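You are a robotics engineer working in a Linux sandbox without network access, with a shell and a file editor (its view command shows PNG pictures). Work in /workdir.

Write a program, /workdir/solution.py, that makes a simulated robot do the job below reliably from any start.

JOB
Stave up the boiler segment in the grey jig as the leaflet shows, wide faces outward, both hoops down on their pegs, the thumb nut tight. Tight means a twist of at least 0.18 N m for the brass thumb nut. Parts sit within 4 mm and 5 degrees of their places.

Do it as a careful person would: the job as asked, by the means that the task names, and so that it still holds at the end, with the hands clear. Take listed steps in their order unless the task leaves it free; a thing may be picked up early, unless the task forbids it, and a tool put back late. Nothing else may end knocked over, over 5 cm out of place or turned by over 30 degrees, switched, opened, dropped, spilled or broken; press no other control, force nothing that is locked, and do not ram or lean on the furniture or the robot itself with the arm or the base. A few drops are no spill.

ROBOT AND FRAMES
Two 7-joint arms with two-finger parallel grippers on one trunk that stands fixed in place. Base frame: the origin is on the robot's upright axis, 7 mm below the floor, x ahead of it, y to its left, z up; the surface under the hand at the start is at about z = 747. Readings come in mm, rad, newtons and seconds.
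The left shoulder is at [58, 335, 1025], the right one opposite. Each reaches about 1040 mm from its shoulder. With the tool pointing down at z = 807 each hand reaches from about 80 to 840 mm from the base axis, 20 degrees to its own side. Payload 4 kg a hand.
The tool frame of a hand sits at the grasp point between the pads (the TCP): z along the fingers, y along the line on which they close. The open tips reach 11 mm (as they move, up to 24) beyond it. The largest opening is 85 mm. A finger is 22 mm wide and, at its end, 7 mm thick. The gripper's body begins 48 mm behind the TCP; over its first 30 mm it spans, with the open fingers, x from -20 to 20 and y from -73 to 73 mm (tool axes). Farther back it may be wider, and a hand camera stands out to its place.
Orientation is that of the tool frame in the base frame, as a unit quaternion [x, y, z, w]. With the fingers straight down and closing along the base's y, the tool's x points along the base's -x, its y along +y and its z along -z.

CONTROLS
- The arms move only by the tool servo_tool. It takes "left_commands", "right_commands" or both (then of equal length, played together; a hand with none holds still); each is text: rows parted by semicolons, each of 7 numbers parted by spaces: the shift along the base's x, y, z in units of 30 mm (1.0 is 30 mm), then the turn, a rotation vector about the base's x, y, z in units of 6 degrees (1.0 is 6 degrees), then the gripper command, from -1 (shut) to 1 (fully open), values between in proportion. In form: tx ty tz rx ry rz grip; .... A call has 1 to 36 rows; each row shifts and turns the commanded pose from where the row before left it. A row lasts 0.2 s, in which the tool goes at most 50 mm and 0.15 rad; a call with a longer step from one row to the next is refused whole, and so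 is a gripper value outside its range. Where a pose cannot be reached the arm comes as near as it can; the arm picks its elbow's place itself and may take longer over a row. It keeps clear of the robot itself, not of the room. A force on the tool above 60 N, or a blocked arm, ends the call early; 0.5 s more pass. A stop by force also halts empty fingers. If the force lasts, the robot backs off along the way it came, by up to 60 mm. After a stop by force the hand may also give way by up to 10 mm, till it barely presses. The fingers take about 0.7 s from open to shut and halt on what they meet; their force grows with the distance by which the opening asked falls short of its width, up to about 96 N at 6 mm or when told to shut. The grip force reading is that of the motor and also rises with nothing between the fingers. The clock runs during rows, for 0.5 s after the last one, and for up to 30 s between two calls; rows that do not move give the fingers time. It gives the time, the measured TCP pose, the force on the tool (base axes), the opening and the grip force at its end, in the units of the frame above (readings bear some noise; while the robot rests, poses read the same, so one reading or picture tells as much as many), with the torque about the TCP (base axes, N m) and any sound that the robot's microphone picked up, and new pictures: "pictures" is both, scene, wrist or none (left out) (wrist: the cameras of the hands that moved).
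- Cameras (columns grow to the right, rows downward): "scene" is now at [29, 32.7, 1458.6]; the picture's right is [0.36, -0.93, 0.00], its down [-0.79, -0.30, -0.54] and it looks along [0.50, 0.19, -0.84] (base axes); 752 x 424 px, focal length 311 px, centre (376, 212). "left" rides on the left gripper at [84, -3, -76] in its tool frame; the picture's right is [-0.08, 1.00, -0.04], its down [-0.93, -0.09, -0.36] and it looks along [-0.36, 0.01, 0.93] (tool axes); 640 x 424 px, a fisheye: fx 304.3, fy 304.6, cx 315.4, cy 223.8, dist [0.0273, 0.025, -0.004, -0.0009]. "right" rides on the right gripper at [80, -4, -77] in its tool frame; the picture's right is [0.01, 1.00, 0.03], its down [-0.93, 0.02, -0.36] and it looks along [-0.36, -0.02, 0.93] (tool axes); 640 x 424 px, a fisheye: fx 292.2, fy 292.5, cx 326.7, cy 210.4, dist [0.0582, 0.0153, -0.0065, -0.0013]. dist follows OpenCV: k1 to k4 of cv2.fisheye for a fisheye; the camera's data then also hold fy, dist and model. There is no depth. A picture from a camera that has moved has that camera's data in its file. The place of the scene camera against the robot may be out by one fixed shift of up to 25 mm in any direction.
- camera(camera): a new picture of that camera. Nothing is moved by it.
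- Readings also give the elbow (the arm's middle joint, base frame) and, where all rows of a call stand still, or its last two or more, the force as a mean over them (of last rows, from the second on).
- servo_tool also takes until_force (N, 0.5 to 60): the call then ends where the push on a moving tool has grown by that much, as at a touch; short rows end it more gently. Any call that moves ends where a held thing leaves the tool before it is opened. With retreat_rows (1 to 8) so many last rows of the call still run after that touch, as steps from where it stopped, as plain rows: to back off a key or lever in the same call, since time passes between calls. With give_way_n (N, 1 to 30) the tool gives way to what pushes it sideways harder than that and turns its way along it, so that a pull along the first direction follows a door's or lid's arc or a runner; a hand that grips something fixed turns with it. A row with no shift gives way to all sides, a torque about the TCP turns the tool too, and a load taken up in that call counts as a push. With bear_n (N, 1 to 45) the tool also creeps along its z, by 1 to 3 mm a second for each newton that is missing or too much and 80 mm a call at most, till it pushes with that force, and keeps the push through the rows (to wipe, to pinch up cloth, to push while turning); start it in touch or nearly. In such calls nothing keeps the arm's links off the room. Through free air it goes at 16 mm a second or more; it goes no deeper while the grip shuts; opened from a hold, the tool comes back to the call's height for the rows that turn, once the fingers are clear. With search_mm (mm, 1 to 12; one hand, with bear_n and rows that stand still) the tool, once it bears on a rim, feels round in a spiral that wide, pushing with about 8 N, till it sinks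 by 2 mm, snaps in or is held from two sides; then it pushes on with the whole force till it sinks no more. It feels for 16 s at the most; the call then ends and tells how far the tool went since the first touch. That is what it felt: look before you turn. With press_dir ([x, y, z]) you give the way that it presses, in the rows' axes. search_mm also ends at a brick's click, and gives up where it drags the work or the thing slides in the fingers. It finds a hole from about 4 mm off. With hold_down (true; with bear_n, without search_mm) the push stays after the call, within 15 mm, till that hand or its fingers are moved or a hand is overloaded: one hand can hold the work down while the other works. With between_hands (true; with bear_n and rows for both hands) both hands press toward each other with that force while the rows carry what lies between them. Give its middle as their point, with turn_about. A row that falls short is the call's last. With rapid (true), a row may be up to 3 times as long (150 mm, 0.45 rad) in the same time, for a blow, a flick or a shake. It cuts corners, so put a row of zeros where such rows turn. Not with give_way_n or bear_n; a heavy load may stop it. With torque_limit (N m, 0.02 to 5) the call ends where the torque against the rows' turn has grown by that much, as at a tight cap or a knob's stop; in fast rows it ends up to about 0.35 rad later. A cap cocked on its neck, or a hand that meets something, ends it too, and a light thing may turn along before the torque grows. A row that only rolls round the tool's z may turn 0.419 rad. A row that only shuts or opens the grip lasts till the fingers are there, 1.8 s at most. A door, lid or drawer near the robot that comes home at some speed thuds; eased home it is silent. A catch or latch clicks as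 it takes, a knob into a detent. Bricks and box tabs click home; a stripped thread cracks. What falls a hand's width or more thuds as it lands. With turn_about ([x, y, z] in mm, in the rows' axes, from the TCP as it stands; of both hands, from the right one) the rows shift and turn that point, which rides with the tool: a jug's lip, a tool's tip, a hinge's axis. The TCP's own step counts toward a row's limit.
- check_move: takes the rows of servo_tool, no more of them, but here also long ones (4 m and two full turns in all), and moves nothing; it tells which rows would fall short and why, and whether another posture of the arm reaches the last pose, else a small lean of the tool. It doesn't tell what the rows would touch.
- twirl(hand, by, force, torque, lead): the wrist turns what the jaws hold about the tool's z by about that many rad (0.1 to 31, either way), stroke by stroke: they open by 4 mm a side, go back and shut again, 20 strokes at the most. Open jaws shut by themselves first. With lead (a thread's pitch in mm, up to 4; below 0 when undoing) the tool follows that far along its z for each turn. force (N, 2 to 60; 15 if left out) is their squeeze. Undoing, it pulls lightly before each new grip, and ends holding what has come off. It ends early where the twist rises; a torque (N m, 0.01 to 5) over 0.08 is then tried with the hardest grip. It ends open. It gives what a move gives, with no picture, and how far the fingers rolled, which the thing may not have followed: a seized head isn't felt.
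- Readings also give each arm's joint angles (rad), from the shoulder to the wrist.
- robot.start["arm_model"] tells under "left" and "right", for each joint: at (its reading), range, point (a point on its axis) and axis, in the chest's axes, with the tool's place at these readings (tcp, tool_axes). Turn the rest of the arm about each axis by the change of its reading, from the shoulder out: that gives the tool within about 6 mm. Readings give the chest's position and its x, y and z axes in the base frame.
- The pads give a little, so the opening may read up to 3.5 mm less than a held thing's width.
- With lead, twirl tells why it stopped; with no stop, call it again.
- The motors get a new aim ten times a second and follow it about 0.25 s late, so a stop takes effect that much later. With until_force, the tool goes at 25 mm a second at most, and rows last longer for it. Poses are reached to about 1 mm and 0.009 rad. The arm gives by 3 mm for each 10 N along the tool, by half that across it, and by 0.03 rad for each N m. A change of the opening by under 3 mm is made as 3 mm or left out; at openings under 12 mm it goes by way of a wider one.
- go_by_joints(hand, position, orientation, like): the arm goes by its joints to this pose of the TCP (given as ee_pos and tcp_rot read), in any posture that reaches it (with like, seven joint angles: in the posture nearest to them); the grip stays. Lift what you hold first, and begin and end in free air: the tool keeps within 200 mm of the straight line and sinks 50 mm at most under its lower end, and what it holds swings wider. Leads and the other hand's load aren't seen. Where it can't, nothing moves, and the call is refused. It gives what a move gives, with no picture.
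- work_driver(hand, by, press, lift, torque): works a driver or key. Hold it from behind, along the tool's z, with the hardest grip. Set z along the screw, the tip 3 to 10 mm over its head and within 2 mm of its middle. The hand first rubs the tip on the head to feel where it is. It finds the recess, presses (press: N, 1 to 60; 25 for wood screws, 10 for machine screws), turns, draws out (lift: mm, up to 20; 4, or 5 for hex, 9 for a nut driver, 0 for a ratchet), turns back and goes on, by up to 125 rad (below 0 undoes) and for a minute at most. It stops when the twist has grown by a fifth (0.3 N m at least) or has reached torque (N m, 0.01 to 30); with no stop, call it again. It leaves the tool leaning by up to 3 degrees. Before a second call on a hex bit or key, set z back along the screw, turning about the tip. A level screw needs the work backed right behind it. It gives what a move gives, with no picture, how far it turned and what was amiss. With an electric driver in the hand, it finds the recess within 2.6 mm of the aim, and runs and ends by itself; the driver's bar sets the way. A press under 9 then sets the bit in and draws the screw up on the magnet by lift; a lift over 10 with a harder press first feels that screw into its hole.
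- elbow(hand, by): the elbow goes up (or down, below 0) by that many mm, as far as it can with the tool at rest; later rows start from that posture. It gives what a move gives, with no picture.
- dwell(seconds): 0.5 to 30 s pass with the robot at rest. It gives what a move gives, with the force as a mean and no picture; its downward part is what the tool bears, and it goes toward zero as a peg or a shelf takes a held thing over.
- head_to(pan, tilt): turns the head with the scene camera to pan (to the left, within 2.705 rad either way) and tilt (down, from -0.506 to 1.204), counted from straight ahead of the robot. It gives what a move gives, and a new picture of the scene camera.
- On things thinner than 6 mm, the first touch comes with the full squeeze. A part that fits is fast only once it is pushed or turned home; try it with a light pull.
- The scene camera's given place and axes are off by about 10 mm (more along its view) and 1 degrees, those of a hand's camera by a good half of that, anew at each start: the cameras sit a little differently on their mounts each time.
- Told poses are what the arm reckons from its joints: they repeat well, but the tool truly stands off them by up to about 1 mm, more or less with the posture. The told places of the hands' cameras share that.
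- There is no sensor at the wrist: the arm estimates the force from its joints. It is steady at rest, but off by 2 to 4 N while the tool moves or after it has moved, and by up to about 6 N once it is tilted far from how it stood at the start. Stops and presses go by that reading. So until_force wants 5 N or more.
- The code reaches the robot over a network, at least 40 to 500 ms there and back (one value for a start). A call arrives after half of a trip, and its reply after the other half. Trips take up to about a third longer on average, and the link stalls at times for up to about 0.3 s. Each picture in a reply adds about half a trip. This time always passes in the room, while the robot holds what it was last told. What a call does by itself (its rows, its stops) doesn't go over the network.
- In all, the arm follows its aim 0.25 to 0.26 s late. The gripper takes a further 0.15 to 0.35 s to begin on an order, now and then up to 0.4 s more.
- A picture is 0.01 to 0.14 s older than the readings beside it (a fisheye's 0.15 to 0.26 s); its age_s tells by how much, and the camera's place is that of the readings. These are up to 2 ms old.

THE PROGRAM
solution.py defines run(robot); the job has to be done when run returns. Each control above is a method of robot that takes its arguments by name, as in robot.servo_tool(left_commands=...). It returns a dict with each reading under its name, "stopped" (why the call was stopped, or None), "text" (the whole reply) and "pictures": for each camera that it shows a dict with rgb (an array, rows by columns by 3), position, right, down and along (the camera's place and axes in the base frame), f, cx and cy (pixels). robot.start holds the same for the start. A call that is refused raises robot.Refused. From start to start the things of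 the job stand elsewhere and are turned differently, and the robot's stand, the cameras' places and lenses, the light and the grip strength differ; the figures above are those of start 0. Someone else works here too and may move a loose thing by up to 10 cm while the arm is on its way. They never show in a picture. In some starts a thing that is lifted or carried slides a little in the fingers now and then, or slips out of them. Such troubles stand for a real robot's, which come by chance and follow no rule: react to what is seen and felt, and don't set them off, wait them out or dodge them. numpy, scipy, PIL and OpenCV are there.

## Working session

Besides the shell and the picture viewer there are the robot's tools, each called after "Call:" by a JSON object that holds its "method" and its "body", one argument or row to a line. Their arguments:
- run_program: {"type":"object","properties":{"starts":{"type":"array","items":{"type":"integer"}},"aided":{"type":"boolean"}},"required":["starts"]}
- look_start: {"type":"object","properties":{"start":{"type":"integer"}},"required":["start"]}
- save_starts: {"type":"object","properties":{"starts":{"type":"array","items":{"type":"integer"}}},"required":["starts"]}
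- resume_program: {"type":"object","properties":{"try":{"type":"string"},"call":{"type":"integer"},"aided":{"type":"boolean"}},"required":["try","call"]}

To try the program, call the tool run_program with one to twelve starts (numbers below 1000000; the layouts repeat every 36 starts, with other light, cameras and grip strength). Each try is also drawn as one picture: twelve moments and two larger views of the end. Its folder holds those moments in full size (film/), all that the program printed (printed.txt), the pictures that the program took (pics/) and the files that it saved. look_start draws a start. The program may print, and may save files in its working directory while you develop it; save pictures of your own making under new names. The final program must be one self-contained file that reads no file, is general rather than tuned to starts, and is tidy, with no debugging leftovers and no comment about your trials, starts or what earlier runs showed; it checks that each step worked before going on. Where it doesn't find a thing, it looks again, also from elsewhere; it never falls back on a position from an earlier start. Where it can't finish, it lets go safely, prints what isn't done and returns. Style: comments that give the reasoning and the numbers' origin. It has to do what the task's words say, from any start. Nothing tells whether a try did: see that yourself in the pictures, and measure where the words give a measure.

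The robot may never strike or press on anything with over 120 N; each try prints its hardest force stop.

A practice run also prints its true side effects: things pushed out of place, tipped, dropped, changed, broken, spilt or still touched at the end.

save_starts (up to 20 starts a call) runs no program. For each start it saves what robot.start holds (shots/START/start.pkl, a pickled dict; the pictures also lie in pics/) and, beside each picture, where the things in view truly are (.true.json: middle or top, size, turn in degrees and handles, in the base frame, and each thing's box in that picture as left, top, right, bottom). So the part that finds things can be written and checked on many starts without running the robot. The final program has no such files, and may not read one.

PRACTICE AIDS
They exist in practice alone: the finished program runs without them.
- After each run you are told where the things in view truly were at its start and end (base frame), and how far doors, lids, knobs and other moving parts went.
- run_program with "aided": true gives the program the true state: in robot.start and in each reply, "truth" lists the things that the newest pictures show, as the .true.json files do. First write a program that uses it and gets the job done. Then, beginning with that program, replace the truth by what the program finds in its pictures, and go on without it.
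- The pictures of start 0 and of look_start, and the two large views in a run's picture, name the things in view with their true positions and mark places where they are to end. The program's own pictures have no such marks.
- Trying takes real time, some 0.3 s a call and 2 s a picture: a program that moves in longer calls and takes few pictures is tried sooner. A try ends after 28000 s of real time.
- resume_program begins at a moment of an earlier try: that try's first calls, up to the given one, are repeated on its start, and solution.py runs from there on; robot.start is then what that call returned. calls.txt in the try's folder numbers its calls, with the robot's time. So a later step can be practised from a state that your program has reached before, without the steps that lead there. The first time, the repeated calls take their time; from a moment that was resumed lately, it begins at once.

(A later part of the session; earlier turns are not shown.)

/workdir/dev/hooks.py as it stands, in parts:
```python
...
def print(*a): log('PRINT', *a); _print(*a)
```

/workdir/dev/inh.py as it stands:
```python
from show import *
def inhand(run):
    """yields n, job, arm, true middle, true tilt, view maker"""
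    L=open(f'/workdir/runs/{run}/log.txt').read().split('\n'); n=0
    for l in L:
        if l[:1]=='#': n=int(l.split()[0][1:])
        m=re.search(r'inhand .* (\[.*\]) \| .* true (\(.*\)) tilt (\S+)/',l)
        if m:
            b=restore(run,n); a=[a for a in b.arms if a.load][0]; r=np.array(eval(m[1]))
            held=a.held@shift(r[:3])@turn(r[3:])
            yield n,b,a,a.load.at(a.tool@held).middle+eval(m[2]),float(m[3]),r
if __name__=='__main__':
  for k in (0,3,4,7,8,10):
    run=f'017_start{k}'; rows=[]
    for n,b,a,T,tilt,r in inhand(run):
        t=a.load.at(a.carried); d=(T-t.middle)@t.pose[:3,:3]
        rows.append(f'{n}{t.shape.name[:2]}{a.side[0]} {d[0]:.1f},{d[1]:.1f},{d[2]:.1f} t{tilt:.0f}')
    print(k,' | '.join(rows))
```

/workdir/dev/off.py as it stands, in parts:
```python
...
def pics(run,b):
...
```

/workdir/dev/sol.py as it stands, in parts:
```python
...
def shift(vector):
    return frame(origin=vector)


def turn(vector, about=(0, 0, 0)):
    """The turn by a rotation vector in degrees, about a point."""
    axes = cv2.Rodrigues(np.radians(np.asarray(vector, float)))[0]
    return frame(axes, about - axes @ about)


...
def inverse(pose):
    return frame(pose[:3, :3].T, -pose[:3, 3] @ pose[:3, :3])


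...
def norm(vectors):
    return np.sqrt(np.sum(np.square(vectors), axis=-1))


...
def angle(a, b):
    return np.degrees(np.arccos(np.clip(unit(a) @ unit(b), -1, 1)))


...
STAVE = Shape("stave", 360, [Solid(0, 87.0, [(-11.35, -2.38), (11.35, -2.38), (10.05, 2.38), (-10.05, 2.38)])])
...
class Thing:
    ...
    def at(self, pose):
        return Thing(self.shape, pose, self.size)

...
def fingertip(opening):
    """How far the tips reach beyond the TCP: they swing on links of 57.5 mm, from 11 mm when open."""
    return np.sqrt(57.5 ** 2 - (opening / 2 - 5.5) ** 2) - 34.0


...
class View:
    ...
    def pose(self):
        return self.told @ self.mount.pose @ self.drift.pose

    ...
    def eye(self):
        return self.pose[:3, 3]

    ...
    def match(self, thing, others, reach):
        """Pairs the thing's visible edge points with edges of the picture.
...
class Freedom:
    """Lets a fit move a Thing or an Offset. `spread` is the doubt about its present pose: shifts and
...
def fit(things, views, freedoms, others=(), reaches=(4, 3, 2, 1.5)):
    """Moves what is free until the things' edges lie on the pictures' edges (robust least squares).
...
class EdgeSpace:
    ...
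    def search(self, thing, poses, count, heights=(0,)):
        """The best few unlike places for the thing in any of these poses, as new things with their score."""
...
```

Call:
{"method": "run_program", "body": {
  "starts": [2,8,14,20],
  "aided": true
}}

```text
start 2: the program ran to its end; ended at 1462 s after 595 calls; force stops 0; side effects: none; picture: runs/019_start2/film.png
truly, at the start (base frame, mm): bossed former middle [674.0, 245.0, 745.0], turned 102.0 degrees; bossed former middle [336.0, -66.0, 745.0], turned 107.0 degrees; long spacer sleeve middle [650.0, -114.0, 759.0], turned -124.0 degrees; bevelled stave middle [757.0, 176.0, 781.0], turned -142.0 degrees; bevelled stave middle [729.0, 154.0, 781.0], turned -142.0 degrees; bevelled stave middle [701.0, 132.0, 781.0], turned -142.0 degrees; bevelled stave middle [784.0, 142.0, 781.0], turned -142.0 degrees; bevelled stave middle [756.0, 120.0, 781.0], turned -142.0 degrees; bevelled stave middle [728.0, 98.0, 781.0], turned -142.0 degrees; bevelled stave middle [477.0, -44.0, 781.0], turned -142.0 degrees; bevelled stave middle [449.0, -66.0, 781.0], turned -142.0 degrees; bevelled stave middle [422.0, -88.0, 781.0], turned -142.0 degrees; bevelled stave middle [504.0, -78.0, 781.0], turned -142.0 degrees; bevelled stave middle [476.0, -100.0, 781.0], turned -142.0 degrees; bevelled stave middle [448.0, -122.0, 781.0], turned -142.0 degrees; clamping hoop middle [799.0, 22.0, 739.0], turned 130.0 degrees
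truly, at the end (base frame, mm): bossed former middle [609.0, 19.0, 837.0], turned 140.0 degrees; bevelled stave middle [651.0, 25.0, 791.0], turned 98.0 degrees; bevelled stave middle [643.0, 45.0, 791.0], turned 128.0 degrees; bevelled stave middle [567.0, 15.0, 806.0], turned -83.0 degrees; bevelled stave middle [648.0, 3.0, 791.0], turned 69.0 degrees; bevelled stave middle [604.0, 62.0, 791.0], turned -173.0 degrees; bevelled stave middle [625.0, 59.0, 791.0], turned 158.0 degrees; bevelled stave middle [615.0, -23.0, 791.0], turned 7.0 degrees; bevelled stave middle [635.0, -15.0, 791.0], turned 38.0 degrees; bevelled stave middle [584.0, 53.0, 791.0], turned -143.0 degrees; bevelled stave middle [570.0, 36.0, 791.0], turned -113.0 degrees; bevelled stave middle [593.0, -20.0, 791.0], turned -22.0 degrees; bevelled stave middle [576.0, -7.0, 791.0], turned -51.0 degrees; clamping hoop middle [609.0, 19.0, 810.0], turned -141.0 degrees; clamping hoop middle [609.0, 19.0, 783.0], turned 129.0 degrees; brass thumb nut middle [609.0, 19.0, 859.0], turned -110.0 degrees

start 8: the program ran to its end; ended at 2286 s after 865 calls; force stops 0; side effects: none; picture: runs/019_start8/film.png
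truly, at the start (base frame, mm): bossed former middle [658.0, 326.0, 743.0], turned 153.0 degrees; bossed former middle [409.0, 111.0, 743.0], turned 9.0 degrees; long spacer sleeve middle [566.0, 289.0, 756.0], turned 57.0 degrees; bevelled stave middle [733.0, 281.0, 778.0], turned -133.0 degrees; bevelled stave middle [710.0, 256.0, 778.0], turned -133.0 degrees; bevelled stave middle [687.0, 232.0, 778.0], turned -133.0 degrees; bevelled stave middle [763.0, 253.0, 778.0], turned -133.0 degrees; bevelled stave middle [740.0, 228.0, 778.0], turned -133.0 degrees; bevelled stave middle [717.0, 204.0, 778.0], turned -133.0 degrees; bevelled stave middle [491.0, 19.0, 778.0], turned -133.0 degrees; bevelled stave middle [469.0, -6.0, 778.0], turned -133.0 degrees; bevelled stave middle [446.0, -30.0, 778.0], turned -133.0 degrees; bevelled stave middle [521.0, -9.0, 778.0], turned -133.0 degrees; bevelled stave middle [499.0, -33.0, 778.0], turned -133.0 degrees; bevelled stave middle [476.0, -58.0, 778.0], turned -133.0 degrees; clamping hoop middle [814.0, 142.0, 738.0], turned -106.0 degrees
truly, at the end (base frame, mm): bossed former middle [611.0, 105.0, 756.0], turned 118.0 degrees; bossed former middle [612.0, 105.0, 831.0], turned 37.0 degrees; bevelled stave middle [651.0, 97.0, 787.0], turned 78.0 degrees; bevelled stave middle [583.0, 206.0, 743.0], turned 38.0 degrees; bevelled stave middle [572.0, 113.0, 787.0], turned -102.0 degrees; bevelled stave middle [620.0, 144.0, 787.0], turned 168.0 degrees; bevelled stave middle [599.0, 143.0, 787.0], turned -162.0 degrees; bevelled stave middle [654.0, 120.0, 789.0], turned 107.0 degrees; bevelled stave middle [645.0, 75.0, 788.0], turned 48.0 degrees; bevelled stave middle [624.0, 65.0, 787.0], turned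 18.0 degrees; bevelled stave middle [602.0, 65.0, 787.0], turned -13.0 degrees; bevelled stave middle [582.0, 132.0, 787.0], turned -132.0 degrees; bevelled stave middle [573.0, 92.0, 787.0], turned -73.0 degrees; bevelled stave middle [584.0, 75.0, 787.0], turned -43.0 degrees; clamping hoop middle [612.0, 104.0, 805.0], turned -132.0 degrees; clamping hoop middle [612.0, 104.0, 779.0], turned 138.0 degrees

start 14: the program ran to its end; ended at 1717 s after 708 calls; force stops 0; side effects: none; picture: runs/019_start14/film.png
truly, at the start (base frame, mm): bossed former middle [514.0, 75.0, 742.0], turned -46.0 degrees; bossed former middle [396.0, -75.0, 742.0], turned -20.0 degrees; long spacer sleeve middle [449.0, 12.0, 755.0], turned -135.0 degrees; bevelled stave middle [739.0, 137.0, 777.0], turned -136.0 degrees; bevelled stave middle [715.0, 114.0, 777.0], turned -136.0 degrees; bevelled stave middle [690.0, 90.0, 777.0], turned -136.0 degrees; bevelled stave middle [768.0, 108.0, 777.0], turned -136.0 degrees; bevelled stave middle [743.0, 84.0, 777.0], turned -136.0 degrees; bevelled stave middle [719.0, 61.0, 777.0], turned -136.0 degrees; bevelled stave middle [483.0, -110.0, 777.0], turned -136.0 degrees; bevelled stave middle [459.0, -134.0, 777.0], turned -136.0 degrees; bevelled stave middle [434.0, -157.0, 777.0], turned -136.0 degrees; bevelled stave middle [512.0, -140.0, 777.0], turned -136.0 degrees; bevelled stave middle [487.0, -163.0, 777.0], turned -136.0 degrees; bevelled stave middle [463.0, -187.0, 777.0], turned -136.0 degrees; clamping hoop middle [800.0, 22.0, 737.0], turned -141.0 degrees
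truly, at the end (base frame, mm): bossed former middle [608.0, -32.0, 830.0], turned 10.0 degrees; bevelled stave middle [598.0, 8.0, 786.0], turned -165.0 degrees; bevelled stave middle [637.0, -3.0, 786.0], turned 134.0 degrees; bevelled stave middle [580.0, -3.0, 786.0], turned -136.0 degrees; bevelled stave middle [647.0, -42.0, 786.0], turned 76.0 degrees; bevelled stave middle [619.0, 7.0, 786.0], turned 165.0 degrees; bevelled stave middle [647.0, -21.0, 786.0], turned 105.0 degrees; bevelled stave middle [638.0, -61.0, 786.0], turned 46.0 degrees; bevelled stave middle [624.0, -76.0, 815.0], turned 19.0 degrees; bevelled stave middle [598.0, -71.0, 786.0], turned -15.0 degrees; bevelled stave middle [569.0, -43.0, 786.0], turned -75.0 degrees; bevelled stave middle [580.0, -61.0, 786.0], turned -44.0 degrees; bevelled stave middle [569.0, -22.0, 786.0], turned -106.0 degrees; clamping hoop middle [607.0, -31.0, 826.0], turned 135.0 degrees; clamping hoop middle [550.0, -218.0, 737.0], turned -141.0 degrees; brass thumb nut middle [682.0, 223.0, 739.0], turned 87.0 degrees
Stopped, since a hoop is nowhere to be seen on the bench. Not done: the hoop on the short pegs, the hoop on the tall pegs, the thumb nut.

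start 20: the program ran to its end; ended at 1363 s after 540 calls; force stops 0; side effects: none; picture: runs/019_start20/film.png
truly, at the start (base frame, mm): bossed former middle [647.0, 371.0, 752.0], turned -114.0 degrees; bossed former middle [414.0, 163.0, 752.0], turned 26.0 degrees; long spacer sleeve middle [776.0, 314.0, 766.0], turned 60.0 degrees; bevelled stave middle [718.0, 316.0, 788.0], turned -133.0 degrees; bevelled stave middle [694.0, 290.0, 788.0], turned -133.0 degrees; bevelled stave middle [671.0, 265.0, 788.0], turned -133.0 degrees; bevelled stave middle [749.0, 287.0, 788.0], turned -133.0 degrees; bevelled stave middle [725.0, 261.0, 788.0], turned -133.0 degrees; bevelled stave middle [701.0, 236.0, 788.0], turned -133.0 degrees; bevelled stave middle [474.0, 57.0, 788.0], turned -133.0 degrees; bevelled stave middle [450.0, 32.0, 788.0], turned -133.0 degrees; bevelled stave middle [426.0, 6.0, 788.0], turned -133.0 degrees; bevelled stave middle [505.0, 28.0, 788.0], turned -133.0 degrees; bevelled stave middle [481.0, 3.0, 788.0], turned -133.0 degrees; bevelled stave middle [457.0, -23.0, 788.0], turned -133.0 degrees; clamping hoop middle [776.0, 205.0, 747.0], turned -129.0 degrees
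truly, at the end (base frame, mm): bossed former middle [595.0, 140.0, 843.0], turned 60.0 degrees; bevelled stave middle [624.0, 169.0, 798.0], turned 136.0 degrees; bevelled stave middle [555.0, 128.0, 798.0], turned -73.0 degrees; bevelled stave middle [583.0, 180.0, 798.0], turned -164.0 degrees; bevelled stave middle [605.0, 180.0, 798.0], turned 166.0 degrees; bevelled stave middle [635.0, 151.0, 798.0], turned 106.0 degrees; bevelled stave middle [566.0, 110.0, 798.0], turned -44.0 degrees; bevelled stave middle [625.0, 111.0, 798.0], turned 46.0 degrees; bevelled stave middle [607.0, 100.0, 798.0], turned 16.0 degrees; bevelled stave middle [565.0, 168.0, 798.0], turned -133.0 degrees; bevelled stave middle [586.0, 99.0, 798.0], turned -14.0 degrees; bevelled stave middle [635.0, 129.0, 798.0], turned 76.0 degrees; bevelled stave middle [554.0, 149.0, 798.0], turned -103.0 degrees; clamping hoop middle [595.0, 140.0, 816.0], turned -134.0 degrees; clamping hoop middle [595.0, 139.0, 790.0], turned 136.0 degrees; brass thumb nut middle [595.0, 140.0, 864.0], turned 145.0 degrees
```

```bash
cd /workdir/dev && for s in 2 20; do python3 sm.py 019 $s | sed -e 's/STOP(#[0-9]* \([a-z_]*\)\/[a-z_]* stopped in row [0-9]* ([a-z]* hand): /(\1 /g' -e 's/the held thing left the tool; the comma*/SLIP/' | cut -c1-200; done
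```

```text
== 019_start2 1462.1 s cpu 106.56 ring0.66
#33 forme l30 c0.68 h0.52 *z1,2,-4 low(-1.1,-1,3.5)
  I former 0.0 > 0.71 [0.5 0.2 26. ] z [0. -0. 1.] true (1.4, 0.6, 0.5) tilt 0/0
#55 sleev l15 c0.64 h0.45 *x0,-4,-1 low(-0.5,3,46.1) FEEL[0.6, -0.1, -43.7] low(-0.4,3.7,0.5) c0.85
#122 stave l16 c0.92 h *x4,-0,-1 low(-0.2,1.7,13.4) FEEL[0.7, -1.9, -11.8] low(-3,0.6,1.6) c0.88
#159 stave l24 c0.95 h *p6,0,0 (put_stave touch) h TRUE3.2,1.4,0.2 4/0 low(1,-0.5,15.8) FEEL[-1.0, 0.6, -0.7] low(-0.3,-0.2,15.3)
  ASIDE
 h0.18 TRUE2.7,3.1,0.1 4/0 (set_down touch)
  I stave 0.0 > 0.51 [-204.7 -134.8 44.3] z [-0. -0. 1.] true (1.6, 1.5, 1.1) tilt 0/0
#248 stave l16 c0.88 h *p6,0,0 (put_stave touch) h TRUE2.4,-2.6,0.6 5/0 low(0.2,0.4,16.3) FEEL[-0.2, 0.8, -0.9] low(0.7,0.3,15.8)
  ASIDE
 h0.07 TRUE4.8,1.4,0.6 4/0 (set_down touch)
  I stave 0.0 > 0.14 [-212.3 -135.2 48.3] z [0.0 -0.0 1. ] 
  LOST stave [-200. -135. 45.]
  I stave 0.67 > 0.58 [-236.6 -170. 2.4] z [-0.0 -1. 0.0] true (1.3, 1.2, 0.1) tilt 90/89
#323 stave l8 c0.81 h *r-3,-0,-3 low(0.3,1.7,14.9) FEEL[-0.1, -2.6, -11.7] low(2.2,1,3.1)
  I stave 0.0 > 0.67 [35.9 -22. 58.5] z [0. -0.0 1. ] true (0.9, 0.0, -0.1) tilt 0/0
#350 stave l24 c1.0 h *z2,-0,-4 low(-1,0.7,5.0)
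  I stave 0.0 > 0.73 [21.4 -36.1 58.5] z [0. -0.0 1. ] true (0.3, -0.0, -0.0) tilt 1/1
#375 stave l46 RELAY(-200,-135,90) c0.17
  LOST stave [-237. -170. 2.]
  I stave 0.72 > 0.64 [-188.1 -140.4 3.5] z [0. -1. 0.] true (1.1, 1.4, -1.0) tilt 90/90
#399 stave l45 RELAY(-200,-135,0) c0.88 (attempt touch) h TRUE1.4,2.5,0.9 1/0 (set_down touch)
  I stave 0.0 > 0.6 [-200.4 -135.7 45.1] z [0. 0.0 1. ] true (0.6, 0.5, 0.4) tilt 1/1
#422 stave l1 c0.89 h low(0.4,1.9,10.8) FEEL[1.1, 1.8, -0.2] low(-2,2.2,10.7) h low(-0.5,0.3,1.0) c0.92
  I stave 0.0 > 0.7 [-0.1 -42.7 58.6] z [-0. 0. 1.] true (0.4, 0.5, -0.1) tilt 0/0
#499 hoop l20 c0.85 h0.5 *r4,-0,-2 low(0.3,-1.2,35.7) h0.57(3.6,-0,-1.7,-0,-1,-0) h0.48 low(-1,-0.5,28.9) h0.46 press(0.7,2.3) c0.68(15.4,-8.2,0,0,0,0.8)
#526 hoop l10 c0.44(-18.5,11.1,-0.1,0,0,-0.5) (attempt touch)
  LOST hoop [-3. 3. 76.]
  I hoop 0.67 > 0.69 [-0.4 0.3 77.5] z [-0. 0.1 0.9] true (0.6, 0.1, 1.0) tilt 8/7
#554 hoop l7 c0.82 h0.52 TRUE-1.1,-0.6,0.6 0/2 low(0.5,0.5,32.9) h0.52 TRUE-0.1,-0.2,0.4 2/0 press(-0.1,1.6) c0.85
#575 thumb l0 c0.83 h0.38 *p0,1,-0 (put_nut touch) tw16.4 tw12.3 tw3.82! c0.8
== 019_start20 1363.2 s cpu 59.833 ring0.68
#33 forme l30 c0.71 h0.46 *z-2,0,-4 low(0.6,0.4,100.6) FEEL[-0.9, -0.3, -79.7] low(1.3,-0.1,3.5)
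  I former 0.0 > 0.68 [-0.6 0.2 25.6] z [0.0 -0. 1. ] true (-0.2, 0.3, 0.2) tilt 0/0
#57 sleev l15 c0.61 h0.54 *p3,0,0 low(-1.8,-0.2,46.2) FEEL[-0.8, 0.1, -45.7] low(-0.6,0.1,0.0) c0.91
#107 stave l8 c0.84 h *x-4,-0,1 low(-0.1,1,11.1) FEEL[-0.7, -0.1, 0.0] low(0.9,0.9,10.7) h TRUE3,-2.6,0.7 1/0 low(1.1,0.8,10.5) FEEL[-2.0, 3.2, -11.5] low(2.8,0.9,-0.3) c0.93
#136 stave l8 c0.86 h *x4,-0,-1 low(-1.1,0.7,9.0)
  I stave 0.0 > 0.7 [-36.2 18.5 57.4] z [0. -0.0 1. ] true (0.1, -0.0, 0.3) tilt 1/1
#195 stave l24 c0.94 h *p-6,-0,-0 low(1.3,1.3,12.3) FEEL[0.6, -0.2, -0.2] low(1.4,0.7,12.2) h TRUE-2.2,-1.1,0.6 4/1 low(-0.1,0.1,14.5) FEEL[-0.5, 0.2, 0.0] low(-0.4,1.4,14.2)
  ASIDE
 h0.0 TRUE-0.9,-0.5,1 5/0 (set_down touch)
  I stave 0.0 > 0.63 [-195.4 -137. 44.3] z [-0. -0. 1.] true (0.4, 0.5, -0.5) tilt 0/0
#256 stave l24 c0.76 h *z2,-0,-4 low(-0.5,0.1,14.5) FEEL[-0.1, -0.2, -0.1] low(0.1,-0.1,4.2)
  I stave 0.0 > 0.72 [35.1 21.7 57.5] z [0. -0. 1.] true (-0.2, -0.0, 0.3) tilt 0/0
#283 stave l8 c0.81 h *x-4,-0,1 low(1.1,0.7,11.2) FEEL[2.4, 0.9, -10.8] low(1.3,1.2,0.2) c0.85
#302 stave l16 c0.77 h *p-6,-0,-0 low(0.6,1.2,15.1) FEEL[-1.3, -0.2, -0.1] low(0.7,1.1,15.1) h TRUE-0.5,3,-1 4/0 low(-1.1,1.6,15.2) FEEL[-0.5, -0.9, -0.2] low(0.8,0.3,15.0)
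  ASIDE
 h0.0 TRUE-2.8,0.4,0.4 5/0 (set_down touch)
  I stave 0.0 > 0.08 [-199.7 -143.7 47.3] z [0. -0.0 1. ] 
  LOST stave [-200. -135. 44.]
  I stave 0.7 > 0.69 [-230.8 -173.1 2.9] z [-0.0 -1. 0. ] true (0.2, -0.0, -1.2) tilt 90/90
#401 stave l45 RELAY(-200,-135,88) c0.94 (attempt touch) h (set_down touch)
  I stave 0.0 > 0.72 [-199.7 -134.4 44.1] z [0. 0. 1.] true (0.6, 0.1, -0.4) tilt 0/0
#448 forme l0 c0.77 h0.49 *x4,-2,0 low(0.2,0.5,23.4) FEEL[2.8, 2.9, -23.1] low(-3.4,2.5,0.3) c0.75
#464 hoop l10 c0.62 h0.59 *z-1,-0,4 low(1.8,-0.1,52.8) press(1.4,1.2) c0.43
#484 hoop l20 c0.73 h0.53 *x4,-0,-1 low(-0.8,0.5,34.0) h0.54(3.8,0.4,-1.5,-0,0.6,-0) h0.56 low(-0.4,0.5,31.2) h0.57 press(0.9,0.7) c0.71
#511 thumb l30 RELAY(200,125,0) c0.71 h0.46 *z1,2,-4 (set_down touch)
#524 thumb l0 c0.78 h0.38 (put_nut touch) tw14.4 tw12.3 tw5.28! c0.84
```

```bash
cd /workdir/dev && cat > sm <<'E'
#!/bin/bash
python3 /workdir/dev/sm.py "$@" | sed -e 's/STOP(#[0-9]* \([a-z_]*\)\/[a-z_]* \(heard: thud \)\?stopped in row [0-9]* ([a-z]* hand): /(\1 \2/g' -e 's/the held thing left[^)]*/SLIP/' | awk '!(/^  I / && /true/ && $5>0.5)' | cut -c1-210
E
chmod +x sm; ./sm 019 8 | head -50; ./sm 019 14 | head -40
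```

```text
== 019_start8 2286.2 s cpu 492.21 ring0.64
#32 forme l30 c0.6 h0.48 *x-4,0,2 low(0.1,0.6,94.9) FEEL[-4.4, -1.0, -80.1] low(2.8,0.2,-1.2) c0.75
#48 sleev l0 c0.82 h0.36 *p-3,0,0 low(1.4,-0.1,46.8) FEEL[0.6, 1.1, -46.3] low(0.8,0.4,0.4) c0.78
#81 stave l16 c0.82 h TRUE2.3,-0.1,-0.5 0/0 *z-1,0,-4 low(0.1,0.8,14.3) FEEL[0.6, -0.6, 0.0] low(-0.3,1,4.6)
#159 stave l24 c0.83 h TRUE1.4,-0.1,-8.8 0/0 (put_stave touch) low(-1.3,-4.9,24.2) FEEL[-1.7, 0.2, -0.1] low(-1.7,-2.9,24.1) h TRUE0.8,0.1,-8.9 1/1 (put_stave touch) low(-0.4,0.2,9.0)
#195 stave r24 c0.77 h *x-4,-0,-2 low(0.8,1.7,13.1) FEEL[2.7, 2.9, -10.9] low(2.8,0.7,2.1) c0.78
#248 stave l16 c0.85 h *p5,-0,0 low(-0.6,1.7,12.5) FEEL[0.1, -0.3, 0.0] low(-0.1,1.9,12.3) h TRUE0.9,-1.4,-0.5 4/1 low(-0.5,2.2,12.3) FEEL[-0.1, -0.6, 0.0] low(-0.3,1.4,13.3)
  ASIDE
 h0.17 TRUE2.8,1.8,0.3 4/0 (set_down touch)
  I stave 0.0 > 0.5 [-204.4 -132.5 42.8] z [0. 0.0 1. ] true (1.0, 0.4, 0.1) tilt 0/0
#309 stave l24 c1.0 h *p5,0,0 low(0,-0.6,15.7) FEEL[-0.1, 1.0, -1.5] low(-0.8,0.1,14.6) h TRUE-1.1,-2.6,-0.4 4/0 low(-0.9,0.5,15.0) FEEL[-0.7, -0.4, 0.0] low(-0.3,0.2,14.7)
  ASIDE
 h0.0 TRUE4.3,2.1,0.3 4/0 (set_down touch)
#352 stave l16 c0.96 (attempt heard: thud SLIP)
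  LOST stave [-146. -108. 154.]
#398 stave l32 RELAY(-200,-135,0) c0.85 (attempt touch) (set_down heard: thud SLIP)
  LOST stave [-199. -134. 62.]
#428 stave l32 RELAY(-200,-135,0) c0.97 (attempt touch) h (set_down touch)
#451 stave l0 c0.77 h (put_stave touch) h low(-0.8,1.6,11.9) FEEL[1.5, 0.5, -10.3] low(-1.1,1.5,1.6) c0.91
#481 forme l0 c0.66 h0.34 *x4,0,-0 low(0.2,-0.3,22.6) FEEL[1.5, 3.7, -22.3] low(-3.8,0.2,0.2) c0.7
#525 hoop l30 RELAY(-200,-135,0) c0.83 h0.55 *p1,-0,0 (set_down touch)
#538 hoop l0 c0.6 h0.0 TRUE1.6,0.9,-10.9 8/0 (put_hoop touch) low(-2,1.9,40.6) h0.16 TRUE1.9,1.8,-11.3 6/2 h0.0 TRUE2.1,1.8,-11.2 6/2 (put_hoop touch) low(-1.2,0.3,39.1) h0.0 TRUE2.1,1.2,-11.3 8/0
  ASIDE
 h0.11 TRUE-0.3,-0.9,-12.2 8/1
#563 hoop l0 c0.62 h0.0(-0.9,0.4,-4.7,0,1.7,0) low(-0.8,-0.9,27.5) h0.0 TRUE2.4,1,0.1 1/0 press(1.9,1) c0.61(17.1,-8.8,-0,0,0,0.2)
#584 hoop l10 c0.8(-20.3,10.1,-0.1,0,0,-0.3) (attempt touch)
  LOST hoop [-3. 1. 72.]
#612 hoop l9 c0.64 h0.45(-0.1,-0.5,1.2,-0,-1.9,-0.1) low(0.2,0.1,32.3) h0.41 TRUE-0,-0.2,-0.8 2/0 (press_hoop touch) press(29.4,18.4)
  I hoop 0.0 > 0.25 [-0.2 -0.5 91.3] z [-0.0 0.0 1. ] true (3.3, -3.0, 4.6) tilt 21/3
  LOST hoop [0. 0. 102.]
#769 hoop l41 c0.78 h0.53 (put_hoop touch) low(2.7,-1,42.8) h0.57 h0.56 (put_hoop touch) low(1.7,-0.8,43.7) h0.55
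  ASIDE
 h0.64(-1.2,-0.2,-4.4,0,4.3,0.1) (set_down touch)
#795 hoop l0 c0.72 h0.0 TRUE1.2,1,-4 4/0 (put_hoop touch) low(0.6,1.1,47.3) h0.0(-2.7,-0.6,-3.9,-0,1.6,-0) TRUE-0.6,-0.5,-0.9 3/1 h0.0 TRUE0.4,-0.9,-0.6 4/2 (put_hoop touch) low(0.1,1.7,42.9) h0.0
  ASIDE
 h0.0 TRUE1.2,1.6,-0.4 2/0 (set_down touch)
#821 hoop l0 c0.58 h0.0 (put_hoop touch) low(-0.2,2.2,41.9) h0.0 h0.47(-0.1,-0.2,0.8,0,-1.9,0) TRUE0.4,-0.5,-0.2 0/2 low(-0.6,-0.3,19.2) press(1.6,0.4) c0.78
#847 thumb l0 c0.76 h0.37 *x4,-2,-0 (put_nut touch) FEEL[3.1, 3.1, -8.3] tw13.9 tw12.3 tw7.41! c0.83
== 019_start14 1717.3 s cpu 491.85 ring0.66 ring0.57 ring0.68 ring0.59
#33 forme l30 c0.69 h0.51 *p2,1,0 low(-0.8,0.2,96.5) FEEL[-0.6, -0.3, -80.5] low(-0.5,-0.2,1.4) c0.8
#49 sleev l15 c0.89 h0.5 *x-2,3,1 low(0.5,-0.3,70.0) FEEL[-1.8, -0.4, -71.4] low(1.5,-1.5,-1.2) c0.78
#65 stave l16 c0.87 h *x-4,-0,1 low(1.8,1.2,9.2)
#107 stave l8 c0.71 h *p5,-0,0 low(-1.3,2.2,11.9) FEEL[1.4, -3.0, -11.2] low(-3.8,0.9,0.6) c0.87
#196 stave l24 c0.8 h *z2,-0,-4 low(0.2,0.6,14.8) FEEL[-1.2, -1.8, -10.2] low(-0.3,0.3,4.4)
#223 stave l16 c0.77 h *x4,-0,1 low(-0.7,2,10.4) FEEL[-4.8, 2.5, -10.9] low(-1.7,1.4,-0.2) c0.89
#242 stave l16 c0.74 h *x-4,-0,-1 low(1.4,1.5,12.1) FEEL[2.4, -0.5, -10.2] low(1.6,1.3,1.5) c0.83
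#261 stave l24 c0.63 h *p-6,-0,-0 low(-0,0.7,14.5) FEEL[-0.9, -0.3, -0.1] low(-0.2,-0.2,14.7) h TRUE0.3,2,0.1 4/0 low(-0.6,0.7,14.7) FEEL[-0.9, 0.0, -0.1] low(-0.6,0.6,14.4)
  ASIDE
 h0.0 TRUE-1.9,0.6,0.5 4/0 (set_down touch)
#322 stave l6 c0.94 h *x4,-0,-0 (put_stave touch) low(0.3,1.1,16.3) FEEL[-0.6, 0.0, 0.0] low(1.7,0.8,16.3) h TRUE-2.7,-2.3,-0.4 1/1 low(0.1,0.5,16.7) FEEL[-0.7, 0.1, 0.0] low(0.6,0.9,16.4)
  ASIDE
 h0.0 TRUE1.9,3.8,-0.4 1/0 (set_down touch)
  I stave 0.0 > 0.38 [-154. -136.1 43. ] z [-0. 0.0 1. ] true (0.5, 1.1, 0.0) tilt 1/1
#365 stave l1 c0.75 h low(0.3,1.6,15.4) FEEL[0.6, 0.3, -0.3] low(-2.1,4.8,11.6) h low(0.7,0.5,0.8) c0.82
  STRAIGHTEN 330 [0. -3.6 86.5]
#411 stave l4 c0.82 h low(0,0.2,0.9) c0.8
  STRAIGHTEN 270 [-0. -4.3 86.6]
  STRAIGHTEN 300 [0. -2.7 86.6]
#466 hoop r20 c0.78 h0.56 *r-2,-0,4 low(0,-0,54.5) h0.58(-1,0.3,3.7,0,1.3,-0) (press_hoop touch) press(60.6,50.7)
#496 hoop r5 c0.7 h0.61 low(-0.1,0.5,59.5) h0.54 (press_hoop touch) press(60.5,46.3)
#525 hoop r2 c0.79 h0.56 low(0.8,0.3,59.7) h0.5 (press_hoop touch) press(59,56.5)
#554 hoop r5 c0.72 h0.57 low(0.8,-0.3,57.6) h0.54 (press_hoop touch) press(35.1,62.2)
  I hoop 0.0 > 0.3 [0.9 -3.4 104.3] z [0.0 0.0 1. ] true (2.6, -0.9, -8.3) tilt 13/3
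  LOST hoop [0. 0. 109.]
  PRINT Stopped, since a hoop is nowhere to be seen on the bench. Not done: the hoop on the short pegs, the hoop on the tall pegs, the thumb nut.
```

```bash
cd /workdir/dev && grep -E "camer|STRAI|RING|PICK" ../runs/019_start14/log.txt | awk '{printf "%s ", $1} END {print ""}' | sed 's/.*#373/#373/' | cut -c1-500; python3 show.py /tmp/a.png 019_14:385,390,404,426,432,444,446,465,474,484,492,504 -r 72 -z 75 -s 300
```

```text
#373 #383 #392 #395 #397 #399 STRAIGHTEN RING #407 #409 #411 RING PICK #413 #419 #428 #431 #433 #435 STRAIGHTEN RING #443 #445 #447 STRAIGHTEN RING PICK #454 #460 #466 PICK #469 #475 #479 #490 #492 #494 #496 PICK #498 #504 #508 #519 #521 #523 #525 PICK #527 #533 #537 #548 #550 #552 #554 PICK #556 #562 #566 #577 #579 #581 #583 #585 #587 #589 #591 #593 #595 #597 #599 #601 #603 #605 #607 #609 #611 #613 #615 #617 #619 #623 #625 #627 #629 #631 #633 #635 #637 #640 #642 #644 #646 #648 #650 #652 #654 #6
```

View /tmp/a.png

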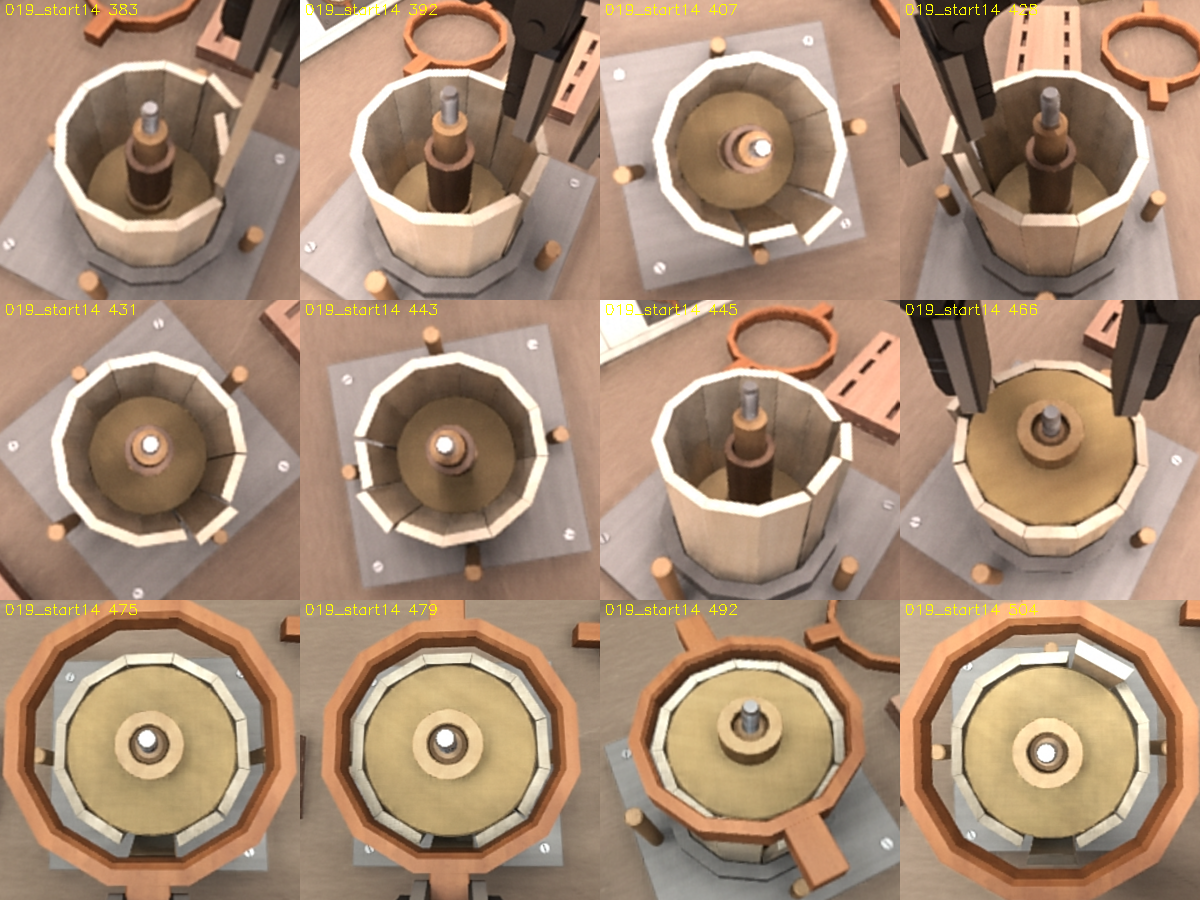

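```bash
cd /workdir/dev && cat > t_inh.py <<'E'
from inh import *
def share(thing,view,others):
    _,_,m,w=view.match(thing,others,1.5); return (w*np.exp(-m**2)).sum()/(len(m)+25)
D=[]
for run in [r.split('/')[-1] for r in sorted(glob.glob('/workdir/runs/01[79]_*'))]:
    for n,b,arm,T,tilt,r in inhand(run):
        if arm.load.shape is STAVE and arm.width<10: continue
        view,load=pics(run,b)[n](),arm.load
        fit([b.jig],[view],[Freedom(view.drift,0.6,0.06)],[*b.things,load.at(arm.carried)])
        tool=view.pose@inverse(view.told@view.mount.pose)@arm.tool; pads=tool@shift(Z*(fingertip(arm.width)-7))
        def fitted(slide,doubt):
            g=load.at(pads@slide@inverse(pads)@tool@arm.held)
            fit([g],[view],[Freedom(g,(doubt,0.4,doubt),(0.2,0.7*doubt,0.2*bool(load.shape.period)),pads)],b.things)
            return share(g,view,b.things),norm(T-g.middle-.6*Z),abs(min(tilt,180-tilt)-min(angle(g.axis,Z),180-angle(g.axis,Z)))
        s=fitted(np.eye(4),1); m=max(fitted(shift((x,0,z))@turn(Y*p),3) for x in (-4,0,4) for z in (-4,0,4,8) for p in (-6,0,6))
        D.append((run,n,load.shape.name[:5],s,m))
pickle.dump(D,open('/tmp/D.pkl','wb'))
for d in sorted(D,key=lambda d:d[4][0]-d[3][0]):
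    if d[4][0]-d[3][0]>.05 or d[3][1]>2.2: print(d[0][2:],d[1],d[2],'%.2f e%.1f t%.1f'%d[3],'| %.2f e%.1f t%.1f'%d[4],'gain %.2f'%(d[4][0]-d[3][0]))
print(len(D))
E
time python3 t_inh.py
```

```text
7_start0 55 sleev 0.21 e3.2 t0.8 | 0.41 e0.5 t0.5 gain 0.20
7_start7 506 hoop 0.28 e5.0 t0.4 | 0.57 e0.1 t0.0 gain 0.29
7_start3 370 hoop 0.25 e4.1 t3.6 | 0.60 e1.3 t1.4 gain 0.35
21
real	0m14.138s
user	0m13.895s
sys	0m0.371s
```

```bash
cd /workdir/dev && python3 - <<'E'
s=open('inh.py').read()
s=s.replace(r"""m=re.search(r'inhand .* (\[.*\]) \| .* true (\(.*\)) tilt (\S+)/',l)""",r"""m=re.search(r'inhand .* (\[.*\]) \|.* true (\(.*\)) tilt (\S+)/',l if 'true' in l else l+' true (np.nan,0,0) tilt 0/')""")
open('inh.py','w').write(s)
E
time python3 t_inh.py
```

```text
9_start8 816 hoop 0.55 e2.2 t2.0 | 0.55 e2.2 t1.8 gain -0.00
9_start8 575 hoop 0.52 e2.7 t0.6 | 0.52 e2.6 t0.8 gain 0.00
9_start8 571 hoop 0.55 e2.5 t1.3 | 0.56 e2.5 t1.1 gain 0.01
9_start2 408 stave 0.33 e2.9 t0.6 | 0.38 e3.6 t3.1 gain 0.04
9_start8 856 thumb 0.41 enan t0.5 | 0.46 enan t1.2 gain 0.05
9_start2 583 thumb 0.41 enan t0.5 | 0.47 enan t1.2 gain 0.07
9_start8 516 hoop 0.28 enan t0.2 | 0.47 enan t4.7 gain 0.20
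7_start0 55 sleev 0.21 e3.2 t0.8 | 0.41 e0.5 t0.5 gain 0.20
9_start14 479 hoop 0.36 e3.8 t0.1 | 0.59 e1.3 t1.3 gain 0.23
9_start8 556 hoop 0.23 e12.2 t7.5 | 0.51 e2.3 t2.0 gain 0.28
7_start7 506 hoop 0.28 e5.0 t0.4 | 0.57 e0.1 t0.0 gain 0.29
9_start8 510 hoop 0.26 enan t0.6 | 0.56 enan t1.5 gain 0.30
9_start8 550 hoop 0.25 e12.2 t3.9 | 0.56 e1.9 t1.0 gain 0.30
9_start20 496 hoop 0.28 e4.3 t0.4 | 0.58 e0.5 t0.2 gain 0.31
9_start8 790 hoop 0.34 e5.1 t4.4 | 0.67 e1.5 t0.8 gain 0.32
9_start8 559 hoop 0.19 e12.8 t7.2 | 0.51 e1.2 t1.9 gain 0.33
9_start8 546 hoop 0.23 e11.6 t7.8 | 0.57 e1.7 t1.2 gain 0.34
9_start8 552 hoop 0.23 e12.1 t4.1 | 0.57 e2.3 t1.2 gain 0.34
9_start2 511 hoop 0.26 e4.5 t1.0 | 0.60 e1.5 t1.0 gain 0.35
7_start3 370 hoop 0.25 e4.1 t3.6 | 0.60 e1.3 t1.4 gain 0.35
9_start8 803 hoop 0.17 e4.9 t3.6 | 0.54 e1.1 t1.8 gain 0.36
95
real	1m4.714s
user	1m3.525s
sys	0m1.239s
```

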